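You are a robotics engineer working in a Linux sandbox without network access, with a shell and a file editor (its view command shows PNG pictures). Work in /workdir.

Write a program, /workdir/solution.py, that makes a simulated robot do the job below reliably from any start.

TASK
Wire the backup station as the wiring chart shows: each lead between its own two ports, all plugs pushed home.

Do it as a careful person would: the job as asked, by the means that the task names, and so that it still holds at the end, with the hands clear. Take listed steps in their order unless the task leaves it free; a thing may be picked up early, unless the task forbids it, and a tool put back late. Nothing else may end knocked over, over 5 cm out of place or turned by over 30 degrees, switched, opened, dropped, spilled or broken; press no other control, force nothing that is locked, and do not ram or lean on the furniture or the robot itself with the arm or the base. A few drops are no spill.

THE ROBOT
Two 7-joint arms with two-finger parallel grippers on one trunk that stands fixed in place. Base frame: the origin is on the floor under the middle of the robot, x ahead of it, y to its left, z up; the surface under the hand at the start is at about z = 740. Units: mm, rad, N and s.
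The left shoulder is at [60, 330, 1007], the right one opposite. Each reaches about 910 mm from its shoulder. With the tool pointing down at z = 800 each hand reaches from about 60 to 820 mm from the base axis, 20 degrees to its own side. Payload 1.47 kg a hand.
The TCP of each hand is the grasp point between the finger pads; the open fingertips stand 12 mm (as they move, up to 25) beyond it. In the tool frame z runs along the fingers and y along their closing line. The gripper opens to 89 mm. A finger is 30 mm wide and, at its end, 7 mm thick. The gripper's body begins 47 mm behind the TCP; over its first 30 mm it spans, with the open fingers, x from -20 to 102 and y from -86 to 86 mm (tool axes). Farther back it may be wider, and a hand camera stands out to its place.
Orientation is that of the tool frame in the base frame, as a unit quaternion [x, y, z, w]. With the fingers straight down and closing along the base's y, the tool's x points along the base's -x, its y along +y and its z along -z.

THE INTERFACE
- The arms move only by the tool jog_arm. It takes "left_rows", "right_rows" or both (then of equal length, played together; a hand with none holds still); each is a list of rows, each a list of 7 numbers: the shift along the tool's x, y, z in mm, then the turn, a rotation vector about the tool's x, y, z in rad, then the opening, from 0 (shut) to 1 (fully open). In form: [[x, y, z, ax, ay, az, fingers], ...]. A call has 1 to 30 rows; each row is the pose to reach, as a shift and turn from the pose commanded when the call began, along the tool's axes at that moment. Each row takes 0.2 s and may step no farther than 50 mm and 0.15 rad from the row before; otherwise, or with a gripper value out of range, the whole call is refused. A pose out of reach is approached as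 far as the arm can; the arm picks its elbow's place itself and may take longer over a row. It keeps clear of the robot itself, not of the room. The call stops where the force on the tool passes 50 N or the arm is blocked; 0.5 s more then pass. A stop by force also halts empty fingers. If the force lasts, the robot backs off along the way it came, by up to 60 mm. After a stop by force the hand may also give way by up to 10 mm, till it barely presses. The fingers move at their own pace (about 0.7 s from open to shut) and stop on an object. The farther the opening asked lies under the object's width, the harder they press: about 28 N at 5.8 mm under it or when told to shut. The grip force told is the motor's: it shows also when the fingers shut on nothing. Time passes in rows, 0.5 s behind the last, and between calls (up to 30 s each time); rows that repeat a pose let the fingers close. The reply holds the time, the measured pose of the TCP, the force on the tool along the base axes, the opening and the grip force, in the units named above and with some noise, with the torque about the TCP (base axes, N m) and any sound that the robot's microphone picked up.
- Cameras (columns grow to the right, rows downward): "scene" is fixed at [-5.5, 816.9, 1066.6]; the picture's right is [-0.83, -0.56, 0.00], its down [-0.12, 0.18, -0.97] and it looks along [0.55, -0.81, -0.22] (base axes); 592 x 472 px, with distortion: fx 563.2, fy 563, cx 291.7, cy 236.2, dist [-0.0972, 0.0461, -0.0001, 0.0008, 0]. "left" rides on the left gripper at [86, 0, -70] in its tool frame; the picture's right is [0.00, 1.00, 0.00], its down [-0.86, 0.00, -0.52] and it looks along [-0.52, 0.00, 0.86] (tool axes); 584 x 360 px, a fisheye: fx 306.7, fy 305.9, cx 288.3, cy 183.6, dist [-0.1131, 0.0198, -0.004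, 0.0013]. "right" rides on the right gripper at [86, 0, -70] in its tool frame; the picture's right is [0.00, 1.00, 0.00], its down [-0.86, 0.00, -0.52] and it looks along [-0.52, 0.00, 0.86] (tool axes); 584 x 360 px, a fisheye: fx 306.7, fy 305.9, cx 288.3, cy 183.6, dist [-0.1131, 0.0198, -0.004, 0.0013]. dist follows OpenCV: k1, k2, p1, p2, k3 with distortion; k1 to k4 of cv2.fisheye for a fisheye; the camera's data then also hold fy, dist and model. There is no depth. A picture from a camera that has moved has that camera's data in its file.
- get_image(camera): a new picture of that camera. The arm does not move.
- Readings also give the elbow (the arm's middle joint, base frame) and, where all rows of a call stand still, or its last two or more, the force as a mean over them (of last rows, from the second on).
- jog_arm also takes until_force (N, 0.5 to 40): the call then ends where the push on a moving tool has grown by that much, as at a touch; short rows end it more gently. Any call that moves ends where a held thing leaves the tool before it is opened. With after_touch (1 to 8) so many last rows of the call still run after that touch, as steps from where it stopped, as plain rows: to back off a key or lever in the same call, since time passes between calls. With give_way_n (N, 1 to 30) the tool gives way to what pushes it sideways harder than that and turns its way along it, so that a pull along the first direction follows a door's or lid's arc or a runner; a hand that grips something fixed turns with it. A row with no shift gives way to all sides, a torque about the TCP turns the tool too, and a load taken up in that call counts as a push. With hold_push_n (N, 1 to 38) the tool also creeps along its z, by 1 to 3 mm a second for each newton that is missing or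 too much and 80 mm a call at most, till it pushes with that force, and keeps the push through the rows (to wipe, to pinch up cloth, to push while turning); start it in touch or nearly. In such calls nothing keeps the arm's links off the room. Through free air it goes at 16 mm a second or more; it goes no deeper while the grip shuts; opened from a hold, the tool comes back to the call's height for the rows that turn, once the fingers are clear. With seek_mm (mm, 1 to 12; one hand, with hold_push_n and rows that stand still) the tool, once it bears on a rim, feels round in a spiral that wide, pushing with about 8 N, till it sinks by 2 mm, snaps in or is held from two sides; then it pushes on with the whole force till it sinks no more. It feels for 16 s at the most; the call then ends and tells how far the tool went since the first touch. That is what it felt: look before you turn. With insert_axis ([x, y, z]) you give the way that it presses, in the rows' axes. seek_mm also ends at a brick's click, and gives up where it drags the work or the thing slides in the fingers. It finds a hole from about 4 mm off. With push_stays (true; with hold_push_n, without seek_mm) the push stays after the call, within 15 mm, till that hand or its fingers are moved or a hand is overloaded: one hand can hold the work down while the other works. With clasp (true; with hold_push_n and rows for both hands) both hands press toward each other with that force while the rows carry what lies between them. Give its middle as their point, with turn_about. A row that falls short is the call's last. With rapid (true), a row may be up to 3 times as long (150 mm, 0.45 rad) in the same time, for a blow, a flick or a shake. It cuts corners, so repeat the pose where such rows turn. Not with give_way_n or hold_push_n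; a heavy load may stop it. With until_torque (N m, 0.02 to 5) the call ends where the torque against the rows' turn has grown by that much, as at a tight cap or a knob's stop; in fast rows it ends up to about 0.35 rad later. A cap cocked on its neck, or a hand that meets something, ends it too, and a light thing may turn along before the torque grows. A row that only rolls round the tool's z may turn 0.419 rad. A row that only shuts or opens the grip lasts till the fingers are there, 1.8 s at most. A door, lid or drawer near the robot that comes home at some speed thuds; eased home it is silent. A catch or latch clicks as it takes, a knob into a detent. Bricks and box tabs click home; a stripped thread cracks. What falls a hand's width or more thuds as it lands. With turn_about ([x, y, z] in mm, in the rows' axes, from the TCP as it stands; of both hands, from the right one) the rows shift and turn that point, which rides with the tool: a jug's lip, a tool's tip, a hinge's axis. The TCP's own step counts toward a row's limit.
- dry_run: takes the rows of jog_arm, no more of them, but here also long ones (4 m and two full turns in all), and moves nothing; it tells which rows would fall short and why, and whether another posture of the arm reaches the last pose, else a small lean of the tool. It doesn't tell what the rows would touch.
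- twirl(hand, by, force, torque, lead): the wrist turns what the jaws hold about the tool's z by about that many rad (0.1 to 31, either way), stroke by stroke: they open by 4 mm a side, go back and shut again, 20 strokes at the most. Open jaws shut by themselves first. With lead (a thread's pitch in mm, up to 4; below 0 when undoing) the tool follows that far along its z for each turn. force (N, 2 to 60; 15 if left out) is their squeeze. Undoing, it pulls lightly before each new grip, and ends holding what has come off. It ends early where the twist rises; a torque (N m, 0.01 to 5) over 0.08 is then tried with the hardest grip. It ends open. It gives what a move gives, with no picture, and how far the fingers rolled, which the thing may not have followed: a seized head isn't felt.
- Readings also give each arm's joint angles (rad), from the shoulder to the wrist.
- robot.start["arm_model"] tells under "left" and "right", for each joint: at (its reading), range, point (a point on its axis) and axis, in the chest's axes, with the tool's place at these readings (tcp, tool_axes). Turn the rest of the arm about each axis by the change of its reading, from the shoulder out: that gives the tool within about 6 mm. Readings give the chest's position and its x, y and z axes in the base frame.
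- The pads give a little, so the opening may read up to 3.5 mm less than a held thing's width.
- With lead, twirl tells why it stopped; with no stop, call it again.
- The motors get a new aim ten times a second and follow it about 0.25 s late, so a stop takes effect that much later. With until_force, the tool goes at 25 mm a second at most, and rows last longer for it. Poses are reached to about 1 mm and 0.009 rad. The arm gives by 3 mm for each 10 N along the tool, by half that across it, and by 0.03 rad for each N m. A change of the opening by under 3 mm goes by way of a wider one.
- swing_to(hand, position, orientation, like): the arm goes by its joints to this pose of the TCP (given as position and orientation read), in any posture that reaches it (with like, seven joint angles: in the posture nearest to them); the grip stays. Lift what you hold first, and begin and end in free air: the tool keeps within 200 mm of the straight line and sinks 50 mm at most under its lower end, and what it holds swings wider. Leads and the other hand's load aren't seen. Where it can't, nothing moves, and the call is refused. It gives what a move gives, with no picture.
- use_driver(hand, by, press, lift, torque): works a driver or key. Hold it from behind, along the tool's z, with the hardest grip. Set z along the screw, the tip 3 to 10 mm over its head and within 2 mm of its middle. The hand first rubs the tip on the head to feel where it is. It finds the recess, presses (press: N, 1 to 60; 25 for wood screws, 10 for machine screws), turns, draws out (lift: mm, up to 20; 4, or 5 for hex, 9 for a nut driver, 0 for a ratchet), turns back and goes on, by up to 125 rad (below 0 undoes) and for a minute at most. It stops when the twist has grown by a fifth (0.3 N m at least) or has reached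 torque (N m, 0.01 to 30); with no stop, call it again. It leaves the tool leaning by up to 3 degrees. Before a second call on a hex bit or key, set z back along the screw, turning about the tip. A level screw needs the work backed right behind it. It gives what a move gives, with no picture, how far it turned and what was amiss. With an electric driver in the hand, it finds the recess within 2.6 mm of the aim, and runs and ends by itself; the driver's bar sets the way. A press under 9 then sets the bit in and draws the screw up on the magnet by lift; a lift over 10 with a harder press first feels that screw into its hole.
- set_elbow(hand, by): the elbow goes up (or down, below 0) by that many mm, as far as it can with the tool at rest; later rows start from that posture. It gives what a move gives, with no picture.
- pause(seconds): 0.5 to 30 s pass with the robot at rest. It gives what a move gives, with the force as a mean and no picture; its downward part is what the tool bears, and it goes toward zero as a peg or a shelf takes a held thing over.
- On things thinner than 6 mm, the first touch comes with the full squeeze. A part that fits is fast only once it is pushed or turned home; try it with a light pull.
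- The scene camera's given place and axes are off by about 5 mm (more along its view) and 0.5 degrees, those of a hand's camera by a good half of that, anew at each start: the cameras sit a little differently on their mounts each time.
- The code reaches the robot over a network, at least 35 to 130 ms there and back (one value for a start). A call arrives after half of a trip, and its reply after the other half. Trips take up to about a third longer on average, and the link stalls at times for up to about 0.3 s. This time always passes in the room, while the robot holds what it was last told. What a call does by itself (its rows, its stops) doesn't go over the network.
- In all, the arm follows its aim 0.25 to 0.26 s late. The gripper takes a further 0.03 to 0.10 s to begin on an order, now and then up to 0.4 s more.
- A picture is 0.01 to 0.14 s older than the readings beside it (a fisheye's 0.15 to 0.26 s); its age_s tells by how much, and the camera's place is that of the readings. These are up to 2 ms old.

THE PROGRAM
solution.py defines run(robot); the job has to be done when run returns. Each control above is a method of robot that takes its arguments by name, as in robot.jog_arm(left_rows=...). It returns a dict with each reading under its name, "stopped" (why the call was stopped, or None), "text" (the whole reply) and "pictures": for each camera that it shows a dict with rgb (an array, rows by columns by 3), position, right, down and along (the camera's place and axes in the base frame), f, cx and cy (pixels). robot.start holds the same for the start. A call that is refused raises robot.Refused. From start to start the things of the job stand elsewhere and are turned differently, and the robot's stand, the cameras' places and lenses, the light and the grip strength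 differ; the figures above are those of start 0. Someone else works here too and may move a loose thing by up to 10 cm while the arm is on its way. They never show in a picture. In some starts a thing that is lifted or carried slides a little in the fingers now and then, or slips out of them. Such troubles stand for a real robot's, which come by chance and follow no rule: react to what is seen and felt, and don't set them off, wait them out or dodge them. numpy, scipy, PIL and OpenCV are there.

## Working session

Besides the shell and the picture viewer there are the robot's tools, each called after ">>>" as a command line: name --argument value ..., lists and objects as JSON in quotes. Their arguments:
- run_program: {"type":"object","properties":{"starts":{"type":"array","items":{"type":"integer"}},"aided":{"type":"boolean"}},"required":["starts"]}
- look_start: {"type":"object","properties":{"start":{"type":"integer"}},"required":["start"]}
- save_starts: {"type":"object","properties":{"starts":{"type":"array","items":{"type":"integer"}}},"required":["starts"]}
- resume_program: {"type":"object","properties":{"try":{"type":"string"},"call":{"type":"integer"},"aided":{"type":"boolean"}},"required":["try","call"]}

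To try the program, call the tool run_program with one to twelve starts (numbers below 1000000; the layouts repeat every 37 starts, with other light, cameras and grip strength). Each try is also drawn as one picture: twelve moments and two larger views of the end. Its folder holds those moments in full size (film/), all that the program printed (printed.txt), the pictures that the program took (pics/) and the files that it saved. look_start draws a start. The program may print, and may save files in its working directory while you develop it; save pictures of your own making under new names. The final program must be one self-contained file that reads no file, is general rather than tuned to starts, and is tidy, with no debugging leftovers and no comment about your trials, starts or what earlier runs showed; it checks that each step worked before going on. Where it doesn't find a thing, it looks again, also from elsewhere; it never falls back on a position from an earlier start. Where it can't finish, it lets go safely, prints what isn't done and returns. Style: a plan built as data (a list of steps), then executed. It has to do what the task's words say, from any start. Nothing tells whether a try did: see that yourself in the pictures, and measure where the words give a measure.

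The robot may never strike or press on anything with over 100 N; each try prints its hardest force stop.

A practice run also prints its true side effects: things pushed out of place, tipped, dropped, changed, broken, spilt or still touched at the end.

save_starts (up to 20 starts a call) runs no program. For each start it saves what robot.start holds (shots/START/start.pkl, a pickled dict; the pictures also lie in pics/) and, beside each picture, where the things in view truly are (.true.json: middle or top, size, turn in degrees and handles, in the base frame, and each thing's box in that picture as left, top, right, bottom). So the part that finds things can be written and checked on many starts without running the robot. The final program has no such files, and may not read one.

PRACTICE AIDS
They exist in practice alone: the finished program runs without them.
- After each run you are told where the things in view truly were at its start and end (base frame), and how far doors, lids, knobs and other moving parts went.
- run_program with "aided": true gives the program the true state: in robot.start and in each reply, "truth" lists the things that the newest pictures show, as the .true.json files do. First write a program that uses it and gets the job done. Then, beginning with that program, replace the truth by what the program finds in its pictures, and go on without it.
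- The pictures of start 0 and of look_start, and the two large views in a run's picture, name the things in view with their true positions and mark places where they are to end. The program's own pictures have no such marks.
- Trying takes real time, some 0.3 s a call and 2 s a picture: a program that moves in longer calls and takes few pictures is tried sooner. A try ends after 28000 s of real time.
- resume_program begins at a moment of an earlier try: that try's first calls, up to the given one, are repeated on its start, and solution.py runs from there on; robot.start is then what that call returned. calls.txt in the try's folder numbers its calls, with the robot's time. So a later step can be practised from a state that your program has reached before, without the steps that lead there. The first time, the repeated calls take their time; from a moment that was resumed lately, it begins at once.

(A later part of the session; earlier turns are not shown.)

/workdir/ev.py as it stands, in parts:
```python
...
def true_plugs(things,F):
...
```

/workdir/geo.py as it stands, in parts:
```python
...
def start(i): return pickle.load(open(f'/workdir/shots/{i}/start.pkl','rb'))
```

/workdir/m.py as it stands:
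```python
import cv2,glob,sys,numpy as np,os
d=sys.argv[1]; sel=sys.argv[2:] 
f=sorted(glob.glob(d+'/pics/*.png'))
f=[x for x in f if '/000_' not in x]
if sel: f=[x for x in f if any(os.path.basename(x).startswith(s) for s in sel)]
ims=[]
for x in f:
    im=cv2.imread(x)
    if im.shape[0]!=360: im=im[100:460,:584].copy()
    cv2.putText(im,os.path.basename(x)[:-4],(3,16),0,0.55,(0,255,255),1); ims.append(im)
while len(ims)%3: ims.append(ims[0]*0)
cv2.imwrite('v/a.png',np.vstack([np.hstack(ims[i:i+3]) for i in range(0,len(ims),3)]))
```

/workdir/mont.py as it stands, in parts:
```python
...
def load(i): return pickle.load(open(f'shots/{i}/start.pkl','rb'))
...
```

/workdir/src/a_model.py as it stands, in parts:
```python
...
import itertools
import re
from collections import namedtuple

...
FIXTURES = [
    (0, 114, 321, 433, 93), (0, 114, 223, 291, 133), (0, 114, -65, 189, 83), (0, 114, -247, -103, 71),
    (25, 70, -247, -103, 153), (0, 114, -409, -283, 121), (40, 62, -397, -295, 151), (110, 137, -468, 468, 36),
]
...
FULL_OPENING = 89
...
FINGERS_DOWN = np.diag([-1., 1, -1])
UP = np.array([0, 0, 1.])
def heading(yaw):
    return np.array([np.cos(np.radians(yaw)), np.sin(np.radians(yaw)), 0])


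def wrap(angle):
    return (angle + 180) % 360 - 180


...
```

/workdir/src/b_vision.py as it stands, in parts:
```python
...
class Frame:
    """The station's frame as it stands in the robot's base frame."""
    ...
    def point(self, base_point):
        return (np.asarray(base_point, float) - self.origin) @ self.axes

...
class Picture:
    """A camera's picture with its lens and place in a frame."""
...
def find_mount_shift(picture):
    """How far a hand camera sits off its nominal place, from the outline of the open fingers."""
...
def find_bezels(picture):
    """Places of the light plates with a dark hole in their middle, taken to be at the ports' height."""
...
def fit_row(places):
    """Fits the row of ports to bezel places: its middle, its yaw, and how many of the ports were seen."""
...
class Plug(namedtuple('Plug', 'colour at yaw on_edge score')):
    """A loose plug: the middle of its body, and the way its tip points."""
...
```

View /workdir/start0/pics/000_scene.png

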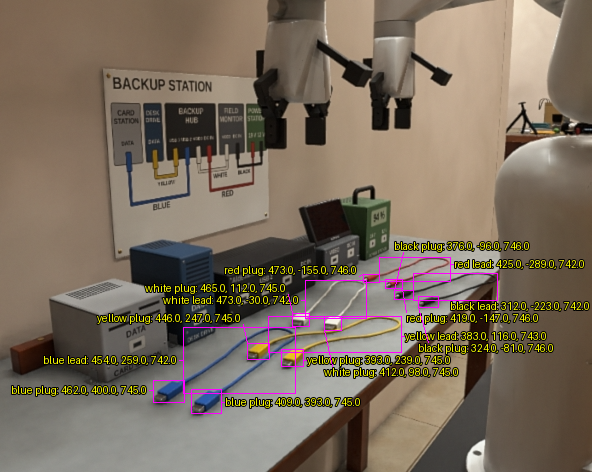

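View /workdir/start0/pics/000_right.png

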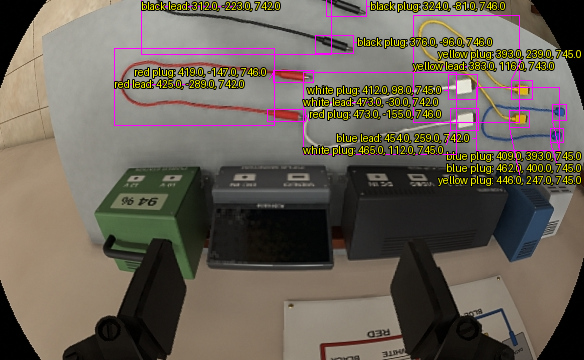

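```bash
cd /workdir; python m.py runs/005_start1; cp v/a.png v/b.png; python m.py runs/004_start0; cat runs/005_start1/printed.txt | cut -c1-250 | tail -n 32; head -c 1500 runs/005_start1/calls.txt
```

```text
-0.4 [449.1, 300.5, 850.2] [0.707, -0.704, -0.048, -0.048]
-0.4 [449.2, 300.4, 850.2] [0.707, -0.704, -0.048, -0.048]
-0.4 [449.2, 300.4, 850.3] [0.707, -0.704, -0.048, -0.048]
-0.4 [450.3, 300.0, 850.3] [0.707, -0.704, -0.049, -0.047]
high t 29.4 p [505.3, 70.2, 957.2] F [0.4, -0.2, -0.5] w 30.8 q [0.571, 0.216, 0.012, 1.791, -0.138, 1.211, -0.988] el [156.3, 267.6, 1281.4]
above t 30.9 p [508.7, 71.1, 837.3] F [-0.1, -0.4, -0.7] w 30.8 q [0.599, 0.367, -0.035, 1.946, -0.14, 0.902, -0.976] el [190.5, 247.7, 1263.5]
near t 31.9 p [508.7, 70.9, 776.6] F [0.3, -0.7, 0.8] w 30.8 q [0.593, 0.48, -0.033, 1.972, -0.154, 0.763, -0.944] el [209.7, 226.6, 1244.9]
down t 32.7 p [507.1, 70.8, 768.1] F [-0.8, -0.8, 0.0] w 30.8 q [0.595, 0.494, -0.033, 1.981, -0.157, 0.742, -0.937] el [214.5, 229.2, 1238.3]
shut t 33.9 p [507.2, 70.9, 768.3] F [0.4, -0.7, 1.9] w 20.8 q [0.595, 0.494, -0.033, 1.979, -0.155, 0.744, -0.93] el [214.5, 229.2, 1238.3]
lift t 34.8 p [506.3, 72.0, 812.8] F [-0.7, -0.2, -0.1] w 20.8 q [0.588, 0.403, -0.023, 1.972, -0.15, 0.841, -0.953] el [194.5, 241.1, 1256.8]
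pre t 38.4 p [529.4, 26.6, 798.5] F [-0.4, -0.2, 0.7] w 21.3 q [0.335, 0.468, 0.271, 1.988, -0.351, 0.602, -2.299] el [223.6, 260.1, 1244.0]
pre t 39.2 p [527.9, 28.4, 798.5] F [0.2, 0.3, -0.2] w 21.3 q [0.332, 0.468, 0.272, 1.984, -0.344, 0.618, -2.299] el [223.6, 260.1, 1244.0]
   truth {'centre': [535.0, 28.0, 776.0], 'size': [21.0, 11.0, 49.0], 'yaw': -89.0, 'tilt': 90, 'foot_top_z': [770.0, 782.0]}
   truth {'centre': [562.0, 76.0, 745.0], 'size': [21.0, 11.0, 49.0], 'yaw': -3.0, 'tilt': 90, 'foot_top_z': [740.0, 751.0]}
pre t 40.2 p [563.7, 28.0, 798.9] F [0.0, -0.2, -1.5] w 21.3 q [0.353, 0.543, 0.227, 1.859, -0.323, 0.654, -2.351] el [237.8, 251.7, 1233.3]
pre t 41.0 p [562.9, 27.9, 798.9] F [0.2, -0.1, -0.8] w 21.3 q [0.339, 0.539, 0.237, 1.866, -0.312, 0.646, -2.37] el [236.5, 254.2, 1231.7]
seek t 44.7 p [576.0, 28.6, 800.4] F [-0.1, 0.5, -0.2] w 20.8 q [0.33, 0.604, 0.25, 1.737, -0.288, 0.777, -2.41] el [253.0, 253.7, 1219.0]
    > the left tool went since the first touch: [7.7, -0.1, 1.4]
    > heard: snap
    > stopped in row 5 (left hand): it sank and bears again, or is held from two sides; the commanded pose is now the measured one
   truth {'centre': [582.0, 29.0, 777.0], 'size': [21.0, 11.0, 49.0], 'yaw': -90.0, 'tilt': 87, 'foot_top_z': [770.0, 784.0]}
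   truth {'centre': [562.0, 76.0, 745.0], 'size': [21.0, 11.0, 49.0], 'yaw': -3.0, 'tilt': 90, 'foot_top_z': [740.0, 751.0]}
pull t 46.0 p [576.0, 28.6, 800.4] F [-0.7, -0.1, 0.0] w 20.8 q [0.33, 0.604, 0.25, 1.737, -0.288, 0.778, -2.41] el [253.0, 253.7, 1219.0]
pull t 47.1 p [575.9, 28.6, 800.3] F [2.9, 0.2, -0.3] w 20.8 q [0.33, 0.602, 0.25, 1.738, -0.288, 0.775, -2.407] el [253.5, 249.8, 1218.1]
pull t 48.3 p [575.9, 28.6, 800.3] F [5.5, -1.6, -1.2] w 20.8 q [0.33, 0.6, 0.25, 1.744, -0.29, 0.77, -2.407] el [253.4, 248.0, 1222.3]
pull t 49.5 p [575.9, 28.6, 800.3] F [5.7, -0.5, -2.1] w 20.8 q [0.33, 0.6, 0.25, 1.744, -0.29, 0.77, -2.407] el [253.4, 248.0, 1222.3]
pull t 50.6 p [575.8, 28.6, 800.2] F [7.4, -0.5, -3.1] w 20.8 q [0.33, 0.599, 0.25, 1.745, -0.291, 0.766, -2.405] el [253.4, 248.0, 1222.3]
pull t 51.8 p [575.7, 28.6, 800.2] F [9.1, -1.3, -1.5] w 20.8 q [0.332, 0.599, 0.248, 1.749, -0.291, 0.764, -2.403] el [253.4, 248.0, 1222.3]
pull t 53.0 p [575.0, 28.7, 800.1] F [9.4, -0.7, -3.5] w 20.8 q [0.33, 0.595, 0.248, 1.752, -0.291, 0.763, -2.402] el [250.8, 251.3, 1221.5]
pull t 54.2 p [574.5, 28.7, 800.2] F [9.4, -0.7, -3.0] w 20.8 q [0.332, 0.593, 0.248, 1.756, -0.293, 0.761, -2.4] el [250.8, 251.3, 1221.5]
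   truth {'centre': [581.0, 29.0, 777.0], 'size': [21.0, 11.0, 49.0], 'yaw': -90.0, 'tilt': 87, 'foot_top_z': [770.0, 784.0]}
   truth {'centre': [562.0, 76.0, 745.0], 'size': [21.0, 11.0, 49.0], 'yaw': -3.0, 'tilt': 90, 'foot_top_z': [740.0, 751.0]}
1 2.5 s jog_arm
2 5.5 s jog_arm
3 6.3 s jog_arm
4 7.1 s jog_arm
5 7.9 s jog_arm
6 8.7 s jog_arm
7 9.4 s jog_arm
8 10.2 s jog_arm
9 11.0 s jog_arm
10 11.7 s jog_arm
11 12.5 s jog_arm
12 13.3 s jog_arm
13 14.0 s jog_arm
14 14.8 s jog_arm
15 15.8 s jog_arm
16 16.6 s jog_arm
17 17.3 s jog_arm
18 18.1 s jog_arm
19 18.9 s jog_arm
20 19.8 s jog_arm
21 20.6 s jog_arm
22 21.3 s jog_arm
23 22.1 s jog_arm
24 22.9 s jog_arm
25 23.6 s jog_arm
26 24.4 s jog_arm
27 25.2 s jog_arm
28 25.9 s jog_arm
29 26.7 s jog_arm
30 27.5 s jog_arm
31 29.4 s jog_arm
32 30.9 s jog_arm
33 30.9 s get_image
34 31.9 s jog_arm
35 32.7 s jog_arm
36 33.9 s jog_arm
37 34.8 s jog_arm
38 38.4 s jog_arm
39 39.2 s jog_arm
40 39.3 s get_image
41 40.2 s jog_arm
42 41.0 s jog_arm
43 44.7 s jog_arm
44 44.8 s get_image
45 46.0 s jog_arm
46 47.1 s jog_arm
47 48.3 s jog_arm
48 49.5 s jog_arm
49 50.6 s jog_arm
50 51.8 s jog_arm
51 53.0 s jog_arm
52 54.2 s jog_arm
53 54.3 s get_image
```

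View /workdir/v/b.png

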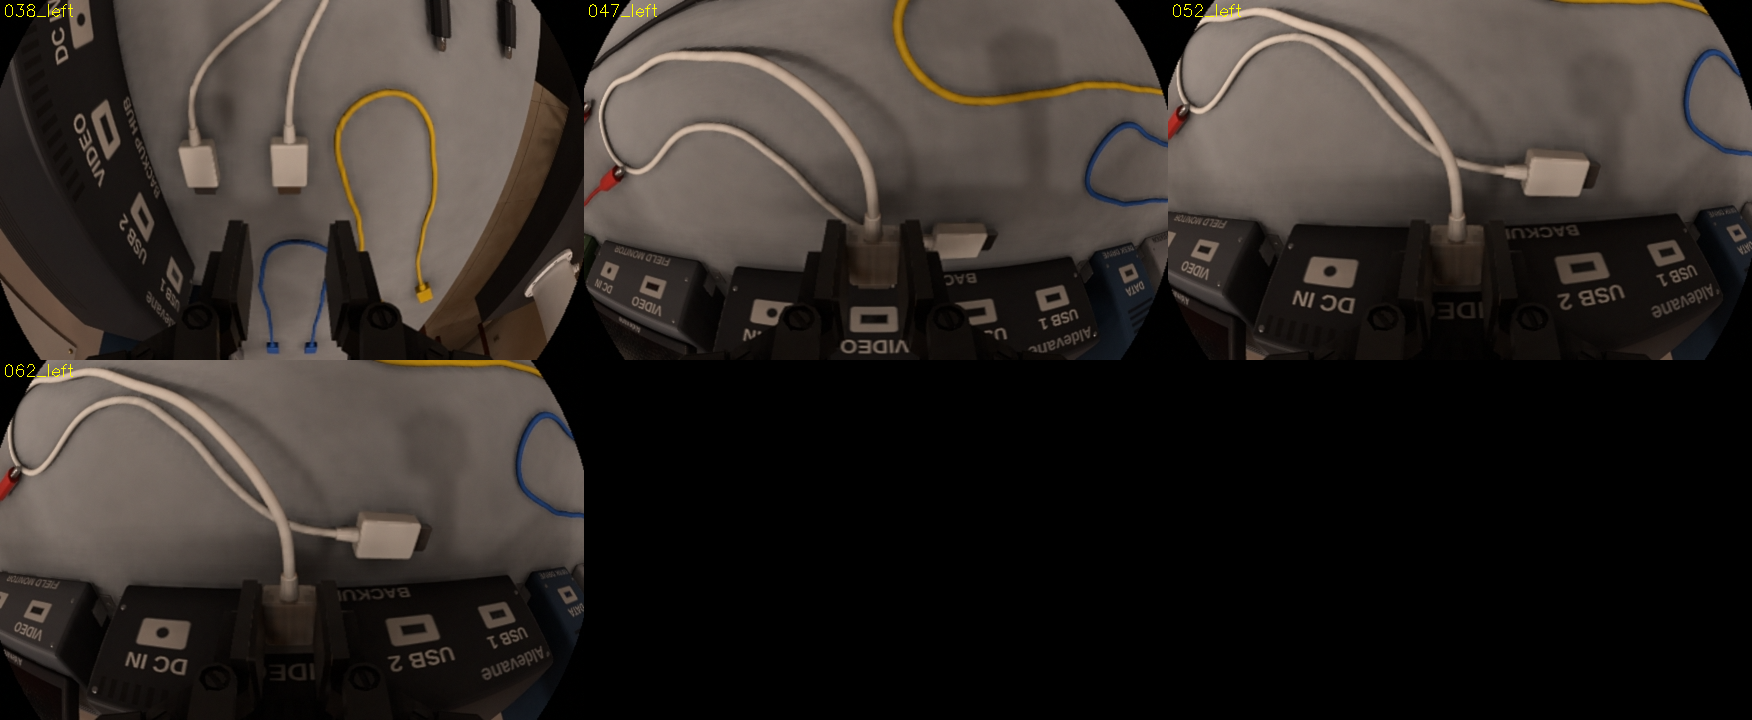

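```bash
cd /workdir; cat src/a_model.py src/b_vision.py > core.py; cat > lay.py <<'E'
import core as C, numpy as np, json, pickle, cv2
from geo import start
from ev import true_plugs
L={}
for i in range(37):
    s=start(i);F=C.Frame();sh={h:C.find_mount_shift(C.Picture(s['pictures'][h],F,opening=s[h+'_grip_width'])) for h in('left','right')}
    P=sum([C.find_bezels(C.Picture(s['pictures'][h],F,sh.get(h,(0,0,0)))) for h in('left','right','scene')],[])
    o,yaw,n=C.fit_row(P);F=C.Frame((*o,740),yaw)
    th={}
    for h in('left','right','scene'):
        for t in json.load(open(f'shots/{i}/pics/000_{h}.true.json'))['things']: th[(t['name'],tuple(t['centre']))]=t
    th=list(th.values())
    L[i]=dict(o=o,yaw=yaw,plugs=[(c,p,y) for c,p,y,t in true_plugs(th,F)],leads={t['name'].split()[0]:np.array([F.point(x) for x in t['corners']]) for t in th if 'lead' in t['name']},names=set(t['name'] for t in th))
pickle.dump(L,open('lay.pkl','wb'))
col=dict(blue=(255,90,40),yellow=(0,220,240),red=(30,30,255),white=(255,255,255),black=(0,0,0))
ims=[]
for i in range(37):
    im=np.full((150,440,3),130,np.uint8);k=0.35
    px=lambda p:(int(220-p[1]*k),int(45-p[0]*k))
    for x0,x1,y0,y1,h in C.FIXTURES[:7]: cv2.rectangle(im,px((x0,y0)),px((x1,y1)),(70,70,70),-1)
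    for c,e in L[i]['leads'].items():
        e=e[:,:2]; cv2.polylines(im,[np.array([px(p) for p in e])],False,col[c],1)
    for c,p,y in L[i]['plugs']:
        cv2.line(im,px(p-C.heading(y)*15),px(p+C.heading(y)*20),col[c],4)
    cv2.putText(im,f"{i} {L[i]['o'].round()} n{len(L[i]['plugs'])}",(3,12),0,0.45,(0,255,0),1);cv2.rectangle(im,(0,0),(439,149),(0,0,0))
    ims.append(im)
ims+= [ims[0]*0]*3
cv2.imwrite('v/a.png',np.vstack([np.hstack(ims[i:i+4]) for i in range(0,40,4)]))
print(set.union(*[l['names'] for l in L.values()]))
E
time python lay.py
```

```text
{'white lead', 'yellow lead', 'red lead', 'black plug', 'black lead', 'blue plug', 'white plug', 'red plug', 'blue lead', 'yellow plug'}
real	1m6.089s
user	1m2.661s
sys	0m3.440s
```

View /workdir/v/a.png

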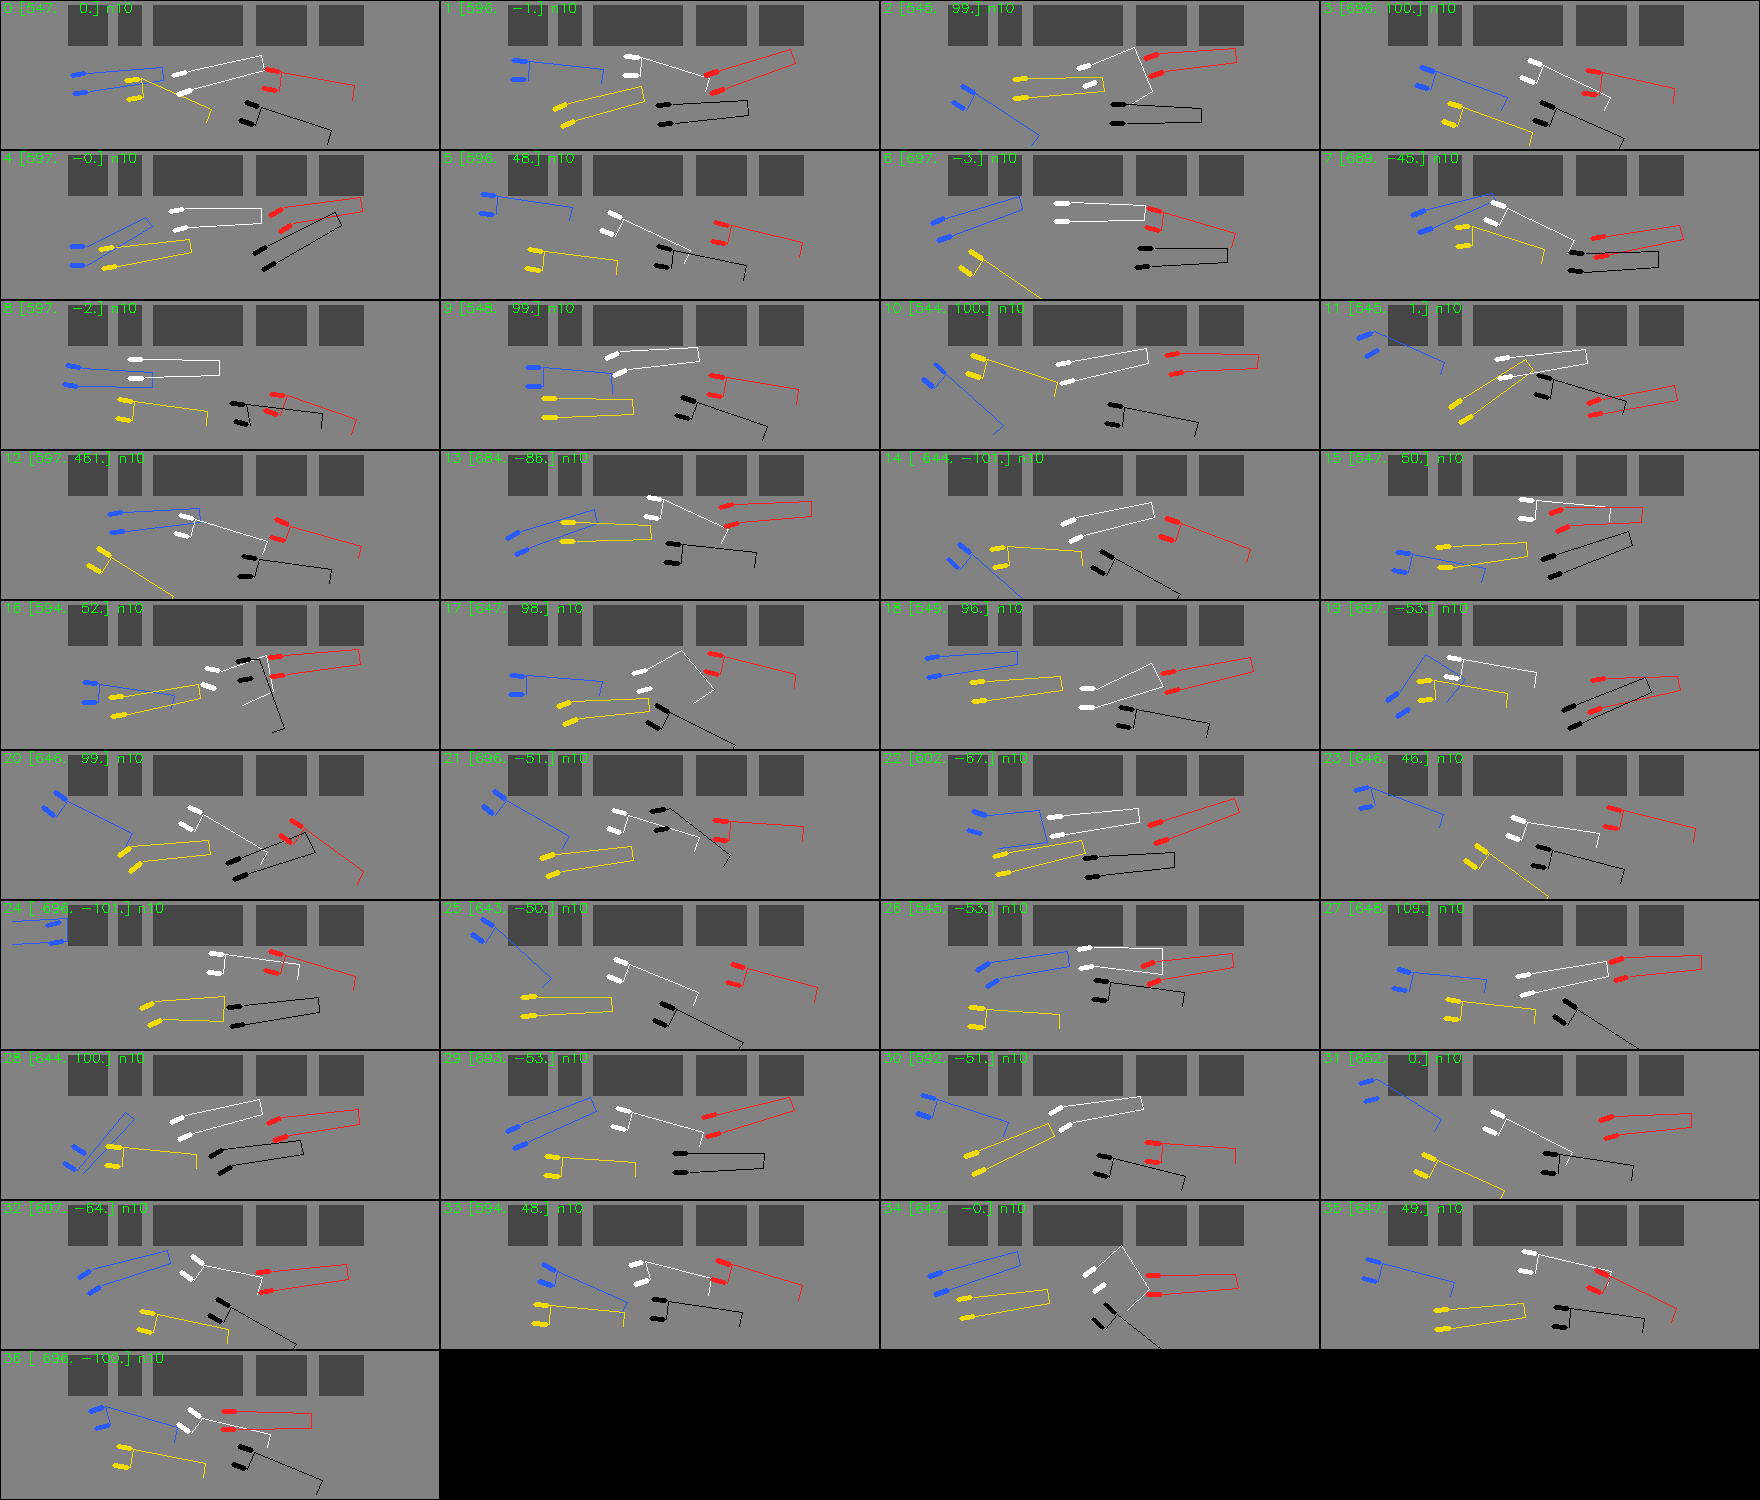

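```bash
cd /workdir; df -h . | tail -1; du -sh runs; python - <<'E'
from geo import start
import numpy as np,pickle
s=start(0);print(np.round(s['arm_model']['left']['range'],2).tolist()); print([k for k in s.keys()]); print(s['pictures']['left'].keys())
L=pickle.load(open('lay.pkl','rb'))
for i,l in L.items():
    n=[(c,p[:2].round().tolist(),round(y)) for c,p,y in l['plugs'] if p[0]>-62 and abs(p[1])<520]
    if n: print(i,n)
E
cat > src/c_hand.py <<'E'


# ---------------------------------------------------------------- moving a hand

class Setback(Exception):
    """Something went wrong with a step, which may be tried again."""


class Pose(namedtuple('Pose', 'at yaw pitch roll', defaults=(0, 0, 0))):
    """A pose of the TCP. The yaw counts on past a full turn, as the wrist winds; pitch points the fingers ahead."""

    @property
    def axes(self):
        return Rotation.from_euler('ZXY', [self.yaw, self.roll, -self.pitch], degrees=True).as_matrix() @ FINGERS_DOWN

    def moved(self, shift):
        return self._replace(at=self.at + shift)

    def at_height(self, z):
        return self.moved(UP * (z - self.at[2]))


def path(start, goals, step, turn=8):
    """Poses in small steps from a start through some goals."""
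    poses = []
    for goal in goals:
        first, last = (np.r_[pose.at, pose[1:]] for pose in (start, goal))
        count = int(max(np.linalg.norm((last - first)[:3]) / step, abs(last - first)[3:].sum() / turn)) + 1
        poses += [Pose(row[:3], *row[3:]) for row in np.linspace(first, last, count + 1)[1:]]
        start = goal
    return poses


class Rig:
    """The robot, its newest readings and the frame in which they are told."""

    def __init__(self, robot):
        self.robot, self.reply, self.frame = robot, robot.start, Frame()

    def call(self, control, **arguments):
        try:
            self.reply = getattr(self.robot, control)(**arguments)
        except self.robot.Refused as refusal:
            raise Setback(f'{control} was refused: {refusal}') from refusal
        return self.reply


class Hand:
    """One arm with its gripper and camera."""

    def __init__(self, rig, name):
        self.rig, self.name = rig, name
        self.side = 1 if name == 'left' else -1
        self.opening = min(self.width, FULL_OPENING)
        self.mount_shift = find_mount_shift(Picture(rig.reply['pictures'][name], rig.frame, opening=self.width))
        self.aim = Pose(np.zeros(3))
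        self.aim = self.pose

    def _read(self, what):
        return np.array(self.rig.reply[f'{self.name}_{what}'], float)

    @property
    def width(self):
        return float(self._read('grip_width'))

    @property
    def force(self):
        return self._read('contact_force') @ self.rig.frame.axes

    @property
    def pose(self):
        axes = self.rig.frame.axes.T @ Rotation.from_quat(self._read('orientation')).as_matrix()
        yaw, roll, lean = Rotation.from_matrix(axes @ FINGERS_DOWN).as_euler('ZXY', degrees=True)
        return Pose(self.rig.frame.point(self._read('position')), self.aim.yaw + wrap(yaw - self.aim.yaw), -lean, roll)

    def picture(self):
        data = self.rig.call('get_image', camera=self.name)['pictures'][self.name]
        return Picture(data, self.rig.frame, self.mount_shift, self.width)

    def _rows(self, poses):
        back = self.aim.axes.T
        rows = [np.r_[back @ (pose.at - self.aim.at), Rotation.from_matrix(back @ pose.axes).as_rotvec(),
                      self.opening / FULL_OPENING].tolist() for pose in poses]
        return {f'{self.name}_rows': rows}

    def jog(self, poses, **options):
        """Runs through some poses in one call; tells whether the hand got to the last."""
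        stopped = self.rig.call('jog_arm', **self._rows(poses), **options)['stopped']
        self.aim, goal = poses[len(poses) // 2], poses[-1]
        reached = self.pose
        arrived = (not stopped and np.linalg.norm(reached.at - goal.at) < 5
                   and abs(np.subtract(reached[1:], goal[1:])).max() < 2.5)
        self.aim = goal if arrived else reached
        return arrived

    def move(self, goal, step=45, **options):
        """Goes straight to a pose; tells whether the hand got there."""
        poses = path(self.aim, [goal], step)
        return all(self.jog(poses[first:first + 20], **options) for first in range(0, len(poses), 20))

    def go(self, *goals, step=45):
        """Goes through some poses, which it has to reach."""
        for goal in goals:
            if not (self.move(goal, step) or not self.rig.reply['stopped'] and self.move(goal, step)):
                raise Setback(f'the {self.name} hand fell short: {self.rig.reply["stopped"] or "out of reach"}')

    def settle(self):
        """Takes out what the hand stands off its aim."""
        goal = self.aim
        for _ in range(2):
            if np.linalg.norm(self.pose.at - goal.at) > 0.9:
                self.aim = self.pose
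                self.go(goal)

    def set_opening(self, opening):
        self.opening = opening
        self.jog([self.aim] * 2)
E
cat > exp1.py <<'E'


import time
def show(tag,H):
    r=H.rig.reply;h=H.name;p=H.pose
    print(tag,'t',r['clock'],'p',p.at.round(1),np.round(p[1:],1),'aim',H.aim.at.round(1),'F',r[h+'_contact_force'],'w',r[h+'_grip_width'])
    for l in r['text'].split('\n'):
        if not l.startswith(('left_','right_','chest','clock')) and 'joints allow' not in l: print('    >',l[:250])
def tplugs(r,F):
    T=r.get('truth');things=T['things'] if isinstance(T,dict) else T;out=[]
    for t in things:
        if 'plug' not in t['name']: continue
        col=t['name'].split()[0];c=F.point(t['centre']);yaw=t['yaw']+90-F.yaw
        if abs(wrap(yaw-90))>90: yaw=wrap(yaw+180)
        out.append(Plug(col,c+heading(yaw)*1.7,yaw,False,t['tilt']))
    return out
def run(robot):
    rig=Rig(robot);L=Hand(rig,'left');R=Hand(rig,'right')
    s=robot.start
    P=sum([find_bezels(Picture(s['pictures'][h],rig.frame,sh)) for h,sh in(('left',L.mount_shift),('right',R.mount_shift),('scene',(0,0,0)))],[])
    o,yaw,n=fit_row(P);rig.frame=Frame((*o,740),yaw);L.aim=L.pose;R.aim=R.pose
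    pl=max([p for p in tplugs(s,rig.frame) if abs(p.at[1])<300],key=lambda p:p.at[0]);print(o,pl)
    H,O=(L,R) if pl.at[1]+o[1]>0 else (R,L)
    O.go(Pose(rig.frame.point([280,O.side*490,1000]),O.side*40));show('park',O)
    for goals in ([Pose(np.array([-100,0,200.])),Pose(np.array([-100,0,200.]),90,10)],[Pose(np.array([-100,0,200.]),-H.side*120),Pose(np.array([100,-H.side*600,200.]),-H.side*120)]):
        t=time.time();r=robot.dry_run(**H._rows(path(H.aim,goals,200,40)));print(list(r.keys()),r['text'],time.time()-t)
    H.go(Pose(np.array([-270,60,260.]),0,40));show('chart',H);H.picture()
    H.opening=40;ax=Pose(0,pl.yaw-90,20).axes
    g=Pose(np.r_[pl.at[:2],7]-8*heading(pl.yaw-90)-ax[:,2]*24,pl.yaw-90,20)
    H.go(g.moved([-20,0,150]),g.moved([-10,0,70]));H.settle();show('above',H);H.picture()
    H.go(g.moved([0,0,10]));H.settle();show('near',H)
    H.move(g.moved([0,0,-2]),step=1,until_force=3);show('touch',H)
    H.go(H.pose.moved([0,0,0.5]));show('back',H);H.picture()
    H.set_opening(0);show('shut',H);H.picture()
    H.move(H.aim.moved([-10,0,15]),step=10);show('lift',H)
    H.move(H.aim.moved([-90,0,0]),step=15);show('drag',H);H.picture()
    print([p for p in tplugs(rig.reply,rig.frame) if p.colour==pl.colour])
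    H.move(H.aim.moved([0,0,-16]),step=3,until_force=3);show('down',H)
    H.set_opening(45);H.go(H.aim.moved([0,0,80]));H.picture()
    print([p for p in tplugs(rig.reply,rig.frame) if p.colour==pl.colour])
E
cat src/a_model.py src/b_vision.py src/c_hand.py exp1.py > solution.py
```

```text
/dev/vda        252G  1.5G   80G   2% /
29M	runs
[[-3.05, 3.05], [-2.02, 2.06], [-3.05, 3.05], [-0.05, 3.16], [-3.05, 3.05], [-1.66, 3.11], [-3.05, 3.05]]
['stopped', 'text', 'clock', 'left_position', 'left_orientation', 'left_contact_force', 'left_ft_torque', 'left_grip_width', 'left_grip_force', 'left_joint angles', 'left_elbow', 'right_position', 'right_orientation', 'right_contact_force', 'right_ft_torque', 'right_grip_width', 'right_grip_force', 'right_joint angles', 'right_elbow', 'chest position', 'chest axes', 'pictures', 'arm_model']
dict_keys(['position', 'right', 'down', 'along', 'f', 'cx', 'cy', 'fy', 'dist', 'model', 'age_s', 'rgb'])
1 [('blue', [-45.0, 397.0], 86), ('white', [-34.0, 77.0], 87)]
2 [('white', [-62.0, 43.0], 108), ('red', [-32.0, -149.0], 107)]
3 [('white', [-51.0, 13.0], 68)]
4 [('white', [-44.0, 123.0], 102), ('red', [-48.0, -162.0], 120)]
5 [('blue', [-55.0, 493.0], 85), ('blue', [-1.0, 488.0], 85), ('white', [-59.0, 127.0], 67)]
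6 [('white', [-23.0, 106.0], 90), ('red', [-44.0, -157.0], 78)]
7 [('blue', [-50.0, 345.0], 112), ('white', [-28.0, 116.0], 67)]
8 [('white', [-41.0, 239.0], 91)]
9 [('white', [-30.0, 135.0], 116)]
10 [('yellow', [-36.0, 344.0], 73), ('white', [-52.0, 101.0], 102), ('red', [-27.0, -210.0], 102)]
11 [('blue', [-23.0, 476.0], 116), ('blue', [26.0, 499.0], 116), ('white', [-39.0, 104.0], 99)]
12 [('blue', [-52.0, 295.0], 96)]
13 [('white', [-11.0, 14.0], 82), ('red', [-31.0, -192.0], 105)]
15 [('white', [-14.0, 36.0], 87), ('red', [-46.0, -49.0], 111)]
16 [('red', [-34.0, -162.0], 97), ('black', [-45.0, -69.0], 99)]
17 [('red', [-27.0, -161.0], 78)]
18 [('blue', [-35.0, 475.0], 97)]
19 [('white', [-38.0, 242.0], 82)]
20 [('blue', [-48.0, 487.0], 53), ('blue', [-5.0, 454.0], 53), ('white', [-44.0, 69.0], 62)]
21 [('blue', [-45.0, 490.0], 52), ('blue', [-2.0, 456.0], 52), ('white', [-50.0, 114.0], 74), ('black', [-45.0, 3.0], 100)]
22 [('blue', [-53.0, 343.0], 74)]
23 [('blue', [-35.0, 495.0], 103), ('blue', [17.0, 507.0], 103), ('red', [-40.0, -215.0], 77)]
24 [('blue', [8.0, 464.0], 100), ('blue', [61.0, 473.0], 101), ('white', [-26.0, 8.0], 84), ('red', [-25.0, -163.0], 75)]
25 [('blue', [18.0, 519.0], 58), ('blue', [63.0, 492.0], 58), ('white', [-47.0, 109.0], 70), ('red', [-61.0, -225.0], 76)]
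26 [('blue', [-61.0, 332.0], 121), ('white', [-10.0, 41.0], 96), ('red', [-55.0, -140.0], 109)]
27 [('red', [-44.0, -221.0], 104)]
29 [('white', [-44.0, 103.0], 76), ('red', [-60.0, -143.0], 104)]
30 [('blue', [-59.0, 502.0], 75), ('blue', [-7.0, 487.0], 75), ('white', [-44.0, 124.0], 121)]
31 [('blue', [-14.0, 479.0], 104), ('blue', [38.0, 493.0], 104), ('white', [-56.0, 118.0], 65)]
32 [('white', [-45.0, 64.0], 55)]
33 [('white', [-54.0, 66.0], 106), ('red', [-50.0, -183.0], 75)]
35 [('blue', [-47.0, 473.0], 77), ('white', [-23.0, 27.0], 79)]
36 [('blue', [-40.0, 351.0], 108), ('white', [-53.0, 71.0], 55), ('red', [-46.0, -29.0], 90)]
```

>>> run_program --starts '[15,17,6,10]' --aided true

```text
start 15: the program crashed; ended at 6 s after 5 calls; force stops 0; side effects: none; picture: runs/006_start15/film.png
truly, at the start (base frame, mm): blue lead middle [336.0, 305.0, 742.0]; blue plug middle [328.0, 449.0, 745.0], turned -8.0 degrees; blue plug middle [381.0, 437.0, 745.0], turned -6.0 degrees; yellow lead middle [380.0, 181.0, 743.0]; yellow plug middle [340.0, 317.0, 746.0], turned 2.0 degrees; yellow plug middle [398.0, 322.0, 745.0], turned 4.0 degrees; white lead middle [499.0, -54.0, 742.0]; white plug middle [479.0, 86.0, 745.0], turned -3.0 degrees; white plug middle [533.0, 84.0, 745.0], turned -3.0 degrees; red lead middle [490.0, -146.0, 743.0]; red plug middle [451.0, -19.0, 746.0], turned 21.0 degrees; red plug middle [501.0, 0.0, 746.0], turned 21.0 degrees; black lead middle [391.0, -118.0, 742.0]; black plug middle [318.0, 4.0, 746.0], turned 20.0 degrees; black plug middle [369.0, 22.0, 746.0], turned 20.0 degrees
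truly, at the end (base frame, mm): blue lead middle [336.0, 305.0, 742.0]; blue plug middle [328.0, 449.0, 745.0], turned -8.0 degrees; blue plug middle [381.0, 437.0, 745.0], turned -6.0 degrees; yellow lead middle [380.0, 181.0, 743.0]; yellow plug middle [340.0, 317.0, 746.0], turned 2.0 degrees; yellow plug middle [398.0, 322.0, 745.0], turned 4.0 degrees; white lead middle [499.0, -54.0, 742.0]; white plug middle [479.0, 86.0, 745.0], turned -3.0 degrees; white plug middle [533.0, 84.0, 745.0], turned -3.0 degrees; red lead middle [490.0, -146.0, 743.0]; red plug middle [451.0, -19.0, 746.0], turned 21.0 degrees; red plug middle [501.0, 0.0, 746.0], turned 21.0 degrees; black lead middle [391.0, -118.0, 742.0]; black plug middle [318.0, 4.0, 746.0], turned 20.0 degrees; black plug middle [369.0, 22.0, 746.0], turned 20.0 degrees
[546.92492984  50.14990594] Plug(colour='white', at=array([-13.90701026,  35.52002764,   5.        ]), yaw=np.float64(87.11456532325903), on_edge=False, score=90)
park t 4.4 p [-267.6 -540.1  260.9] [-39.8   0.1   0.1] aim [-265.8 -540.7  260. ] F [-0.4, 0.1, 0.2] w 88.9
['stopped', 'text', 'every row is in reach', 'truth', 'pictures'] every row is in reach 0.3230931758880615
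['stopped', 'text', 'left hand would fall short', 'truth', 'pictures'] left hand would fall short: row 3, 4, 5, 6, 7, 8 (row 3: joint 7 at its end (1 is at the shoulder); short by 13.0 mm and 0.105 rad; no clear posture reaches the last pose from here) 0.8479082584381104
chart t 6.4 p [-268.9   60.4  260.4] [ 0.2 39.9  0.1] aim [-270.   60.  260.] F [0.1, 0.2, 0.7] w 88.8
Traceback (most recent call last):
  File "solution.py", line 515, in run
    H.go(Pose(np.array([-270,60,260.]),0,40));show('chart',H);H.picture()
                                                              ~~~~~~~~~^^
  File "solution.py", line 449, in picture
    return Picture(data, self.rig.frame, self.mount_shift, self.width)
                                                           ^^^^^^^^^^
  File "solution.py", line 435, in width
    return float(self._read('grip_width'))
                 ~~~~~~~~~~^^^^^^^^^^^^^^
  File "solution.py", line 431, in _read
    return np.array(self.rig.reply[f'{self.name}_{what}'], float)
                    ~~~~~~~~~~~~~~^^^^^^^^^^^^^^^^^^^^^^^
KeyError: 'left_grip_width'

start 17: the program crashed; ended at 7 s after 5 calls; force stops 0; side effects: none; picture: runs/006_start17/film.png
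truly, at the start (base frame, mm): blue lead middle [528.0, 362.0, 742.0]; blue plug middle [504.0, 502.0, 745.0], turned -1.0 degrees; blue plug middle [558.0, 501.0, 745.0], turned -1.0 degrees; yellow lead middle [470.0, 222.0, 742.0]; yellow plug middle [428.0, 349.0, 745.0], turned 21.0 degrees; yellow plug middle [478.0, 368.0, 745.0], turned 21.0 degrees; white lead middle [555.0, 26.0, 742.0]; white plug middle [520.0, 138.0, 745.0], turned 16.0 degrees; white plug middle [572.0, 153.0, 745.0], turned 16.0 degrees; red lead middle [563.0, -195.0, 742.0]; red plug middle [567.0, -53.0, 746.0], turned -13.0 degrees; red plug middle [620.0, -65.0, 746.0], turned -12.0 degrees; black lead middle [385.0, -26.0, 734.0]; black plug middle [415.0, 113.0, 746.0], turned -26.0 degrees; black plug middle [464.0, 89.0, 746.0], turned -26.0 degrees
truly, at the end (base frame, mm): blue lead middle [528.0, 362.0, 742.0]; blue plug middle [504.0, 502.0, 745.0], turned -1.0 degrees; blue plug middle [558.0, 501.0, 745.0], turned -1.0 degrees; yellow lead middle [470.0, 222.0, 742.0]; yellow plug middle [428.0, 349.0, 745.0], turned 21.0 degrees; yellow plug middle [478.0, 368.0, 745.0], turned 21.0 degrees; white lead middle [555.0, 26.0, 742.0]; white plug middle [520.0, 138.0, 745.0], turned 16.0 degrees; white plug middle [572.0, 153.0, 745.0], turned 16.0 degrees; red lead middle [563.0, -195.0, 742.0]; red plug middle [567.0, -53.0, 746.0], turned -13.0 degrees; red plug middle [620.0, -65.0, 746.0], turned -12.0 degrees; black lead middle [385.0, -26.0, 734.0]; black plug middle [415.0, 113.0, 746.0], turned -26.0 degrees; black plug middle [464.0, 89.0, 746.0], turned -26.0 degrees
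[647.20680532  97.53579315] Plug(colour='red', at=array([ -27.1639703 , -160.82078522,    6.        ]), yaw=np.float64(77.88935491515491), on_edge=False, score=90)
park t 4.5 p [-366.7  393.6  259.3] [40.2 -0.1  0. ] aim [-366.4  393.2  260. ] F [0.1, 0.2, -0.1] w 88.8
['stopped', 'text', 'right hand would fall short', 'truth', 'pictures'] right hand would fall short: row 5 (row 5: joint 7 at its end (1 is at the shoulder); short by 0.0 mm and 0.367 rad; another posture of the arm reaches the last pose) 0.776278018951416
['stopped', 'text', 'right hand would fall short', 'truth', 'pictures'] right hand would fall short: row 3, 4, 5, 6, 7, 8 (row 3: joint 7 at its end (1 is at the shoulder); short by 31.0 mm and 0.262 rad; no clear posture reaches the last pose from here) 0.8324511051177979
chart t 6.5 p [-269.    60.6  261.7] [-0.5 40.   0.2] aim [-270.   60.  260.] F [-0.1, 1.0, 0.0] w 88.6
Traceback (most recent call last):
  File "solution.py", line 515, in run
    H.go(Pose(np.array([-270,60,260.]),0,40));show('chart',H);H.picture()
                                                              ~~~~~~~~~^^
  File "solution.py", line 449, in picture
    return Picture(data, self.rig.frame, self.mount_shift, self.width)
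                                                           ^^^^^^^^^^
  File "solution.py", line 435, in width
    return float(self._read('grip_width'))
                 ~~~~~~~~~~^^^^^^^^^^^^^^
  File "solution.py", line 431, in _read
    return np.array(self.rig.reply[f'{self.name}_{what}'], float)
                    ~~~~~~~~~~~~~~^^^^^^^^^^^^^^^^^^^^^^^
KeyError: 'right_grip_width'

start 6: the program crashed; ended at 7 s after 5 calls; force stops 0; side effects: none; picture: runs/006_start6/film.png
truly, at the start (base frame, mm): blue lead middle [644.0, 315.0, 742.0]; blue plug middle [572.0, 437.0, 745.0], turned 20.0 degrees; blue plug middle [623.0, 455.0, 745.0], turned 20.0 degrees; yellow lead middle [426.0, 245.0, 737.0]; yellow plug middle [477.0, 376.0, 745.0], turned -33.0 degrees; yellow plug middle [523.0, 347.0, 745.0], turned -33.0 degrees; white lead middle [648.0, -38.0, 742.0]; white plug middle [620.0, 101.0, 745.0], turned 0.0 degrees; white plug middle [674.0, 101.0, 745.0], turned 0.0 degrees; red lead middle [595.0, -295.0, 743.0]; red plug middle [600.0, -157.0, 746.0], turned -12.0 degrees; red plug middle [654.0, -162.0, 746.0], turned -12.0 degrees; black lead middle [523.0, -274.0, 743.0]; black plug middle [492.0, -130.0, 746.0], turned 3.0 degrees; black plug middle [544.0, -138.0, 746.0], turned -1.0 degrees
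truly, at the end (base frame, mm): blue lead middle [644.0, 315.0, 742.0]; blue plug middle [572.0, 437.0, 745.0], turned 20.0 degrees; blue plug middle [623.0, 455.0, 745.0], turned 20.0 degrees; yellow lead middle [426.0, 245.0, 737.0]; yellow plug middle [477.0, 376.0, 745.0], turned -33.0 degrees; yellow plug middle [523.0, 347.0, 745.0], turned -33.0 degrees; white lead middle [648.0, -38.0, 742.0]; white plug middle [620.0, 101.0, 745.0], turned 0.0 degrees; white plug middle [674.0, 101.0, 745.0], turned 0.0 degrees; red lead middle [595.0, -295.0, 743.0]; red plug middle [600.0, -157.0, 746.0], turned -12.0 degrees; red plug middle [654.0, -162.0, 746.0], turned -12.0 degrees; black lead middle [523.0, -274.0, 743.0]; black plug middle [492.0, -130.0, 746.0], turned 3.0 degrees; black plug middle [544.0, -138.0, 746.0], turned -1.0 degrees
[697.44986822  -3.30697707] Plug(colour='white', at=array([-23.07858787, 106.08842674,   5.        ]), yaw=np.float64(89.79940371336284), on_edge=False, score=90)
park t 4.7 p [-419.  -485.5  260.6] [-40.1   0.1   0.1] aim [-419.2 -485.2  260. ] F [-0.2, -0.5, 0.1] w 88.8
['stopped', 'text', 'every row is in reach', 'truth', 'pictures'] every row is in reach 0.2896554470062256
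['stopped', 'text', 'left hand would fall short', 'truth', 'pictures'] left hand would fall short: row 2, 3, 4, 5, 6, 7 (row 2: joint 7 at its end (1 is at the shoulder); short by 28.0 mm and 0.192 rad; no clear posture reaches the last pose from here) 0.7391133308410645
chart t 6.5 p [-268.9   59.3  260.3] [ 0.1 39.7 -0.1] aim [-270.   60.  260.] F [1.0, -0.4, 0.0] w 88.8
Traceback (most recent call last):
  File "solution.py", line 515, in run
    H.go(Pose(np.array([-270,60,260.]),0,40));show('chart',H);H.picture()
                                                              ~~~~~~~~~^^
  File "solution.py", line 449, in picture
    return Picture(data, self.rig.frame, self.mount_shift, self.width)
                                                           ^^^^^^^^^^
  File "solution.py", line 435, in width
    return float(self._read('grip_width'))
                 ~~~~~~~~~~^^^^^^^^^^^^^^
  File "solution.py", line 431, in _read
    return np.array(self.rig.reply[f'{self.name}_{what}'], float)
                    ~~~~~~~~~~~~~~^^^^^^^^^^^^^^^^^^^^^^^
KeyError: 'left_grip_width'

start 10: the program crashed; ended at 7 s after 5 calls; force stops 0; side effects: none; picture: runs/006_start10/film.png
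truly, at the start (base frame, mm): blue lead middle [366.0, 463.0, 742.0]; blue plug middle [432.0, 588.0, 745.0], turned -39.0 degrees; blue plug middle [474.0, 554.0, 745.0], turned -39.0 degrees; yellow lead middle [442.0, 316.0, 742.0]; yellow plug middle [455.0, 457.0, 745.0], turned -17.0 degrees; yellow plug middle [507.0, 442.0, 745.0], turned -17.0 degrees; white lead middle [495.0, 58.0, 742.0]; white plug middle [439.0, 188.0, 745.0], turned 13.0 degrees; white plug middle [492.0, 199.0, 745.0], turned 12.0 degrees; red lead middle [500.0, -256.0, 742.0]; red plug middle [465.0, -123.0, 746.0], turned 12.0 degrees; red plug middle [518.0, -112.0, 746.0], turned 12.0 degrees; black lead middle [321.0, -83.0, 742.0]; black plug middle [316.0, 59.0, 746.0], turned -9.0 degrees; black plug middle [370.0, 50.0, 746.0], turned -9.0 degrees
truly, at the end (base frame, mm): blue lead middle [366.0, 463.0, 742.0]; blue plug middle [432.0, 588.0, 745.0], turned -39.0 degrees; blue plug middle [474.0, 554.0, 745.0], turned -39.0 degrees; yellow lead middle [442.0, 316.0, 742.0]; yellow plug middle [455.0, 457.0, 745.0], turned -17.0 degrees; yellow plug middle [507.0, 442.0, 745.0], turned -17.0 degrees; white lead middle [495.0, 58.0, 742.0]; white plug middle [439.0, 188.0, 745.0], turned 13.0 degrees; white plug middle [492.0, 199.0, 745.0], turned 12.0 degrees; red lead middle [500.0, -256.0, 742.0]; red plug middle [465.0, -123.0, 746.0], turned 12.0 degrees; red plug middle [518.0, -112.0, 746.0], turned 12.0 degrees; black lead middle [321.0, -83.0, 742.0]; black plug middle [316.0, 59.0, 746.0], turned -9.0 degrees; black plug middle [370.0, 50.0, 746.0], turned -9.0 degrees
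[544.39054851  99.66737363] Plug(colour='red', at=array([ -27.29607258, -209.93347859,    6.        ]), yaw=np.float64(101.84935155595294), on_edge=False, score=90)
park t 4.0 p [-263.5  392.2  260.3] [40.2 -0.1  0. ] aim [-263.4  391.   260. ] F [0.5, -0.1, -0.8] w 88.9
['stopped', 'text', 'right hand would fall short', 'truth', 'pictures'] right hand would fall short: row 5 (row 5: joint 7 at its end (1 is at the shoulder); short by 0.0 mm and 0.105 rad; another posture of the arm reaches the last pose) 0.8109242916107178
['stopped', 'text', 'right hand would fall short', 'truth', 'pictures'] right hand would fall short: row 3, 4, 5, 6, 7, 8 (row 3: joint 7 at its end (1 is at the shoulder); short by 13.0 mm and 0.122 rad; no clear posture reaches the last pose from here) 0.7609844207763672
chart t 7.0 p [-269.2   59.2  260.4] [-0.2 40.1  0. ] aim [-270.   60.  260.] F [0.2, 0.0, 0.0] w 88.4
Traceback (most recent call last):
  File "solution.py", line 515, in run
    H.go(Pose(np.array([-270,60,260.]),0,40));show('chart',H);H.picture()
                                                              ~~~~~~~~~^^
  File "solution.py", line 449, in picture
    return Picture(data, self.rig.frame, self.mount_shift, self.width)
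                                                           ^^^^^^^^^^
  File "solution.py", line 435, in width
    return float(self._read('grip_width'))
                 ~~~~~~~~~~^^^^^^^^^^^^^^
  File "solution.py", line 431, in _read
    return np.array(self.rig.reply[f'{self.name}_{what}'], float)
                    ~~~~~~~~~~~~~~^^^^^^^^^^^^^^^^^^^^^^^
KeyError: 'right_grip_width'
```

```bash
cd /workdir; python - <<'E'
s=open('src/c_hand.py').read()
s=s.replace("""        self.robot, self.reply, self.frame = robot, robot.start, Frame()
""","""        self.robot, self.reply, self.frame = robot, dict(robot.start), Frame()
""").replace("""            self.reply = getattr(self.robot, control)(**arguments)
""","""            self.reply.update(getattr(self.robot, control)(**arguments))
""").replace("""    def picture(self):
""","""    def picture(self):
        time.sleep(0.25)  # a picture is that much older than the camera place given with it
""")
open('src/c_hand.py','w').write(s)
s=open('src/a_model.py').read().replace("import re\n","import time\n");open('src/a_model.py','w').write(s)
s=open('exp1.py').read()
a=s.index("    for goals in (");b=s.index("    H.go(Pose(np.array([-270")
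s=s[:a]+s[b:]
s=s.replace("print([p for p in tplugs(rig.reply,rig.frame) if p.colour==pl.colour])","print([(p.at.round().tolist(),round(p.yaw),p.score) for p in tplugs(rig.reply,rig.frame) if p.colour==pl.colour])")
open('exp1.py','w').write(s)
E
cat src/a_model.py src/b_vision.py src/c_hand.py exp1.py > solution.py
```

```text
(no output)
```

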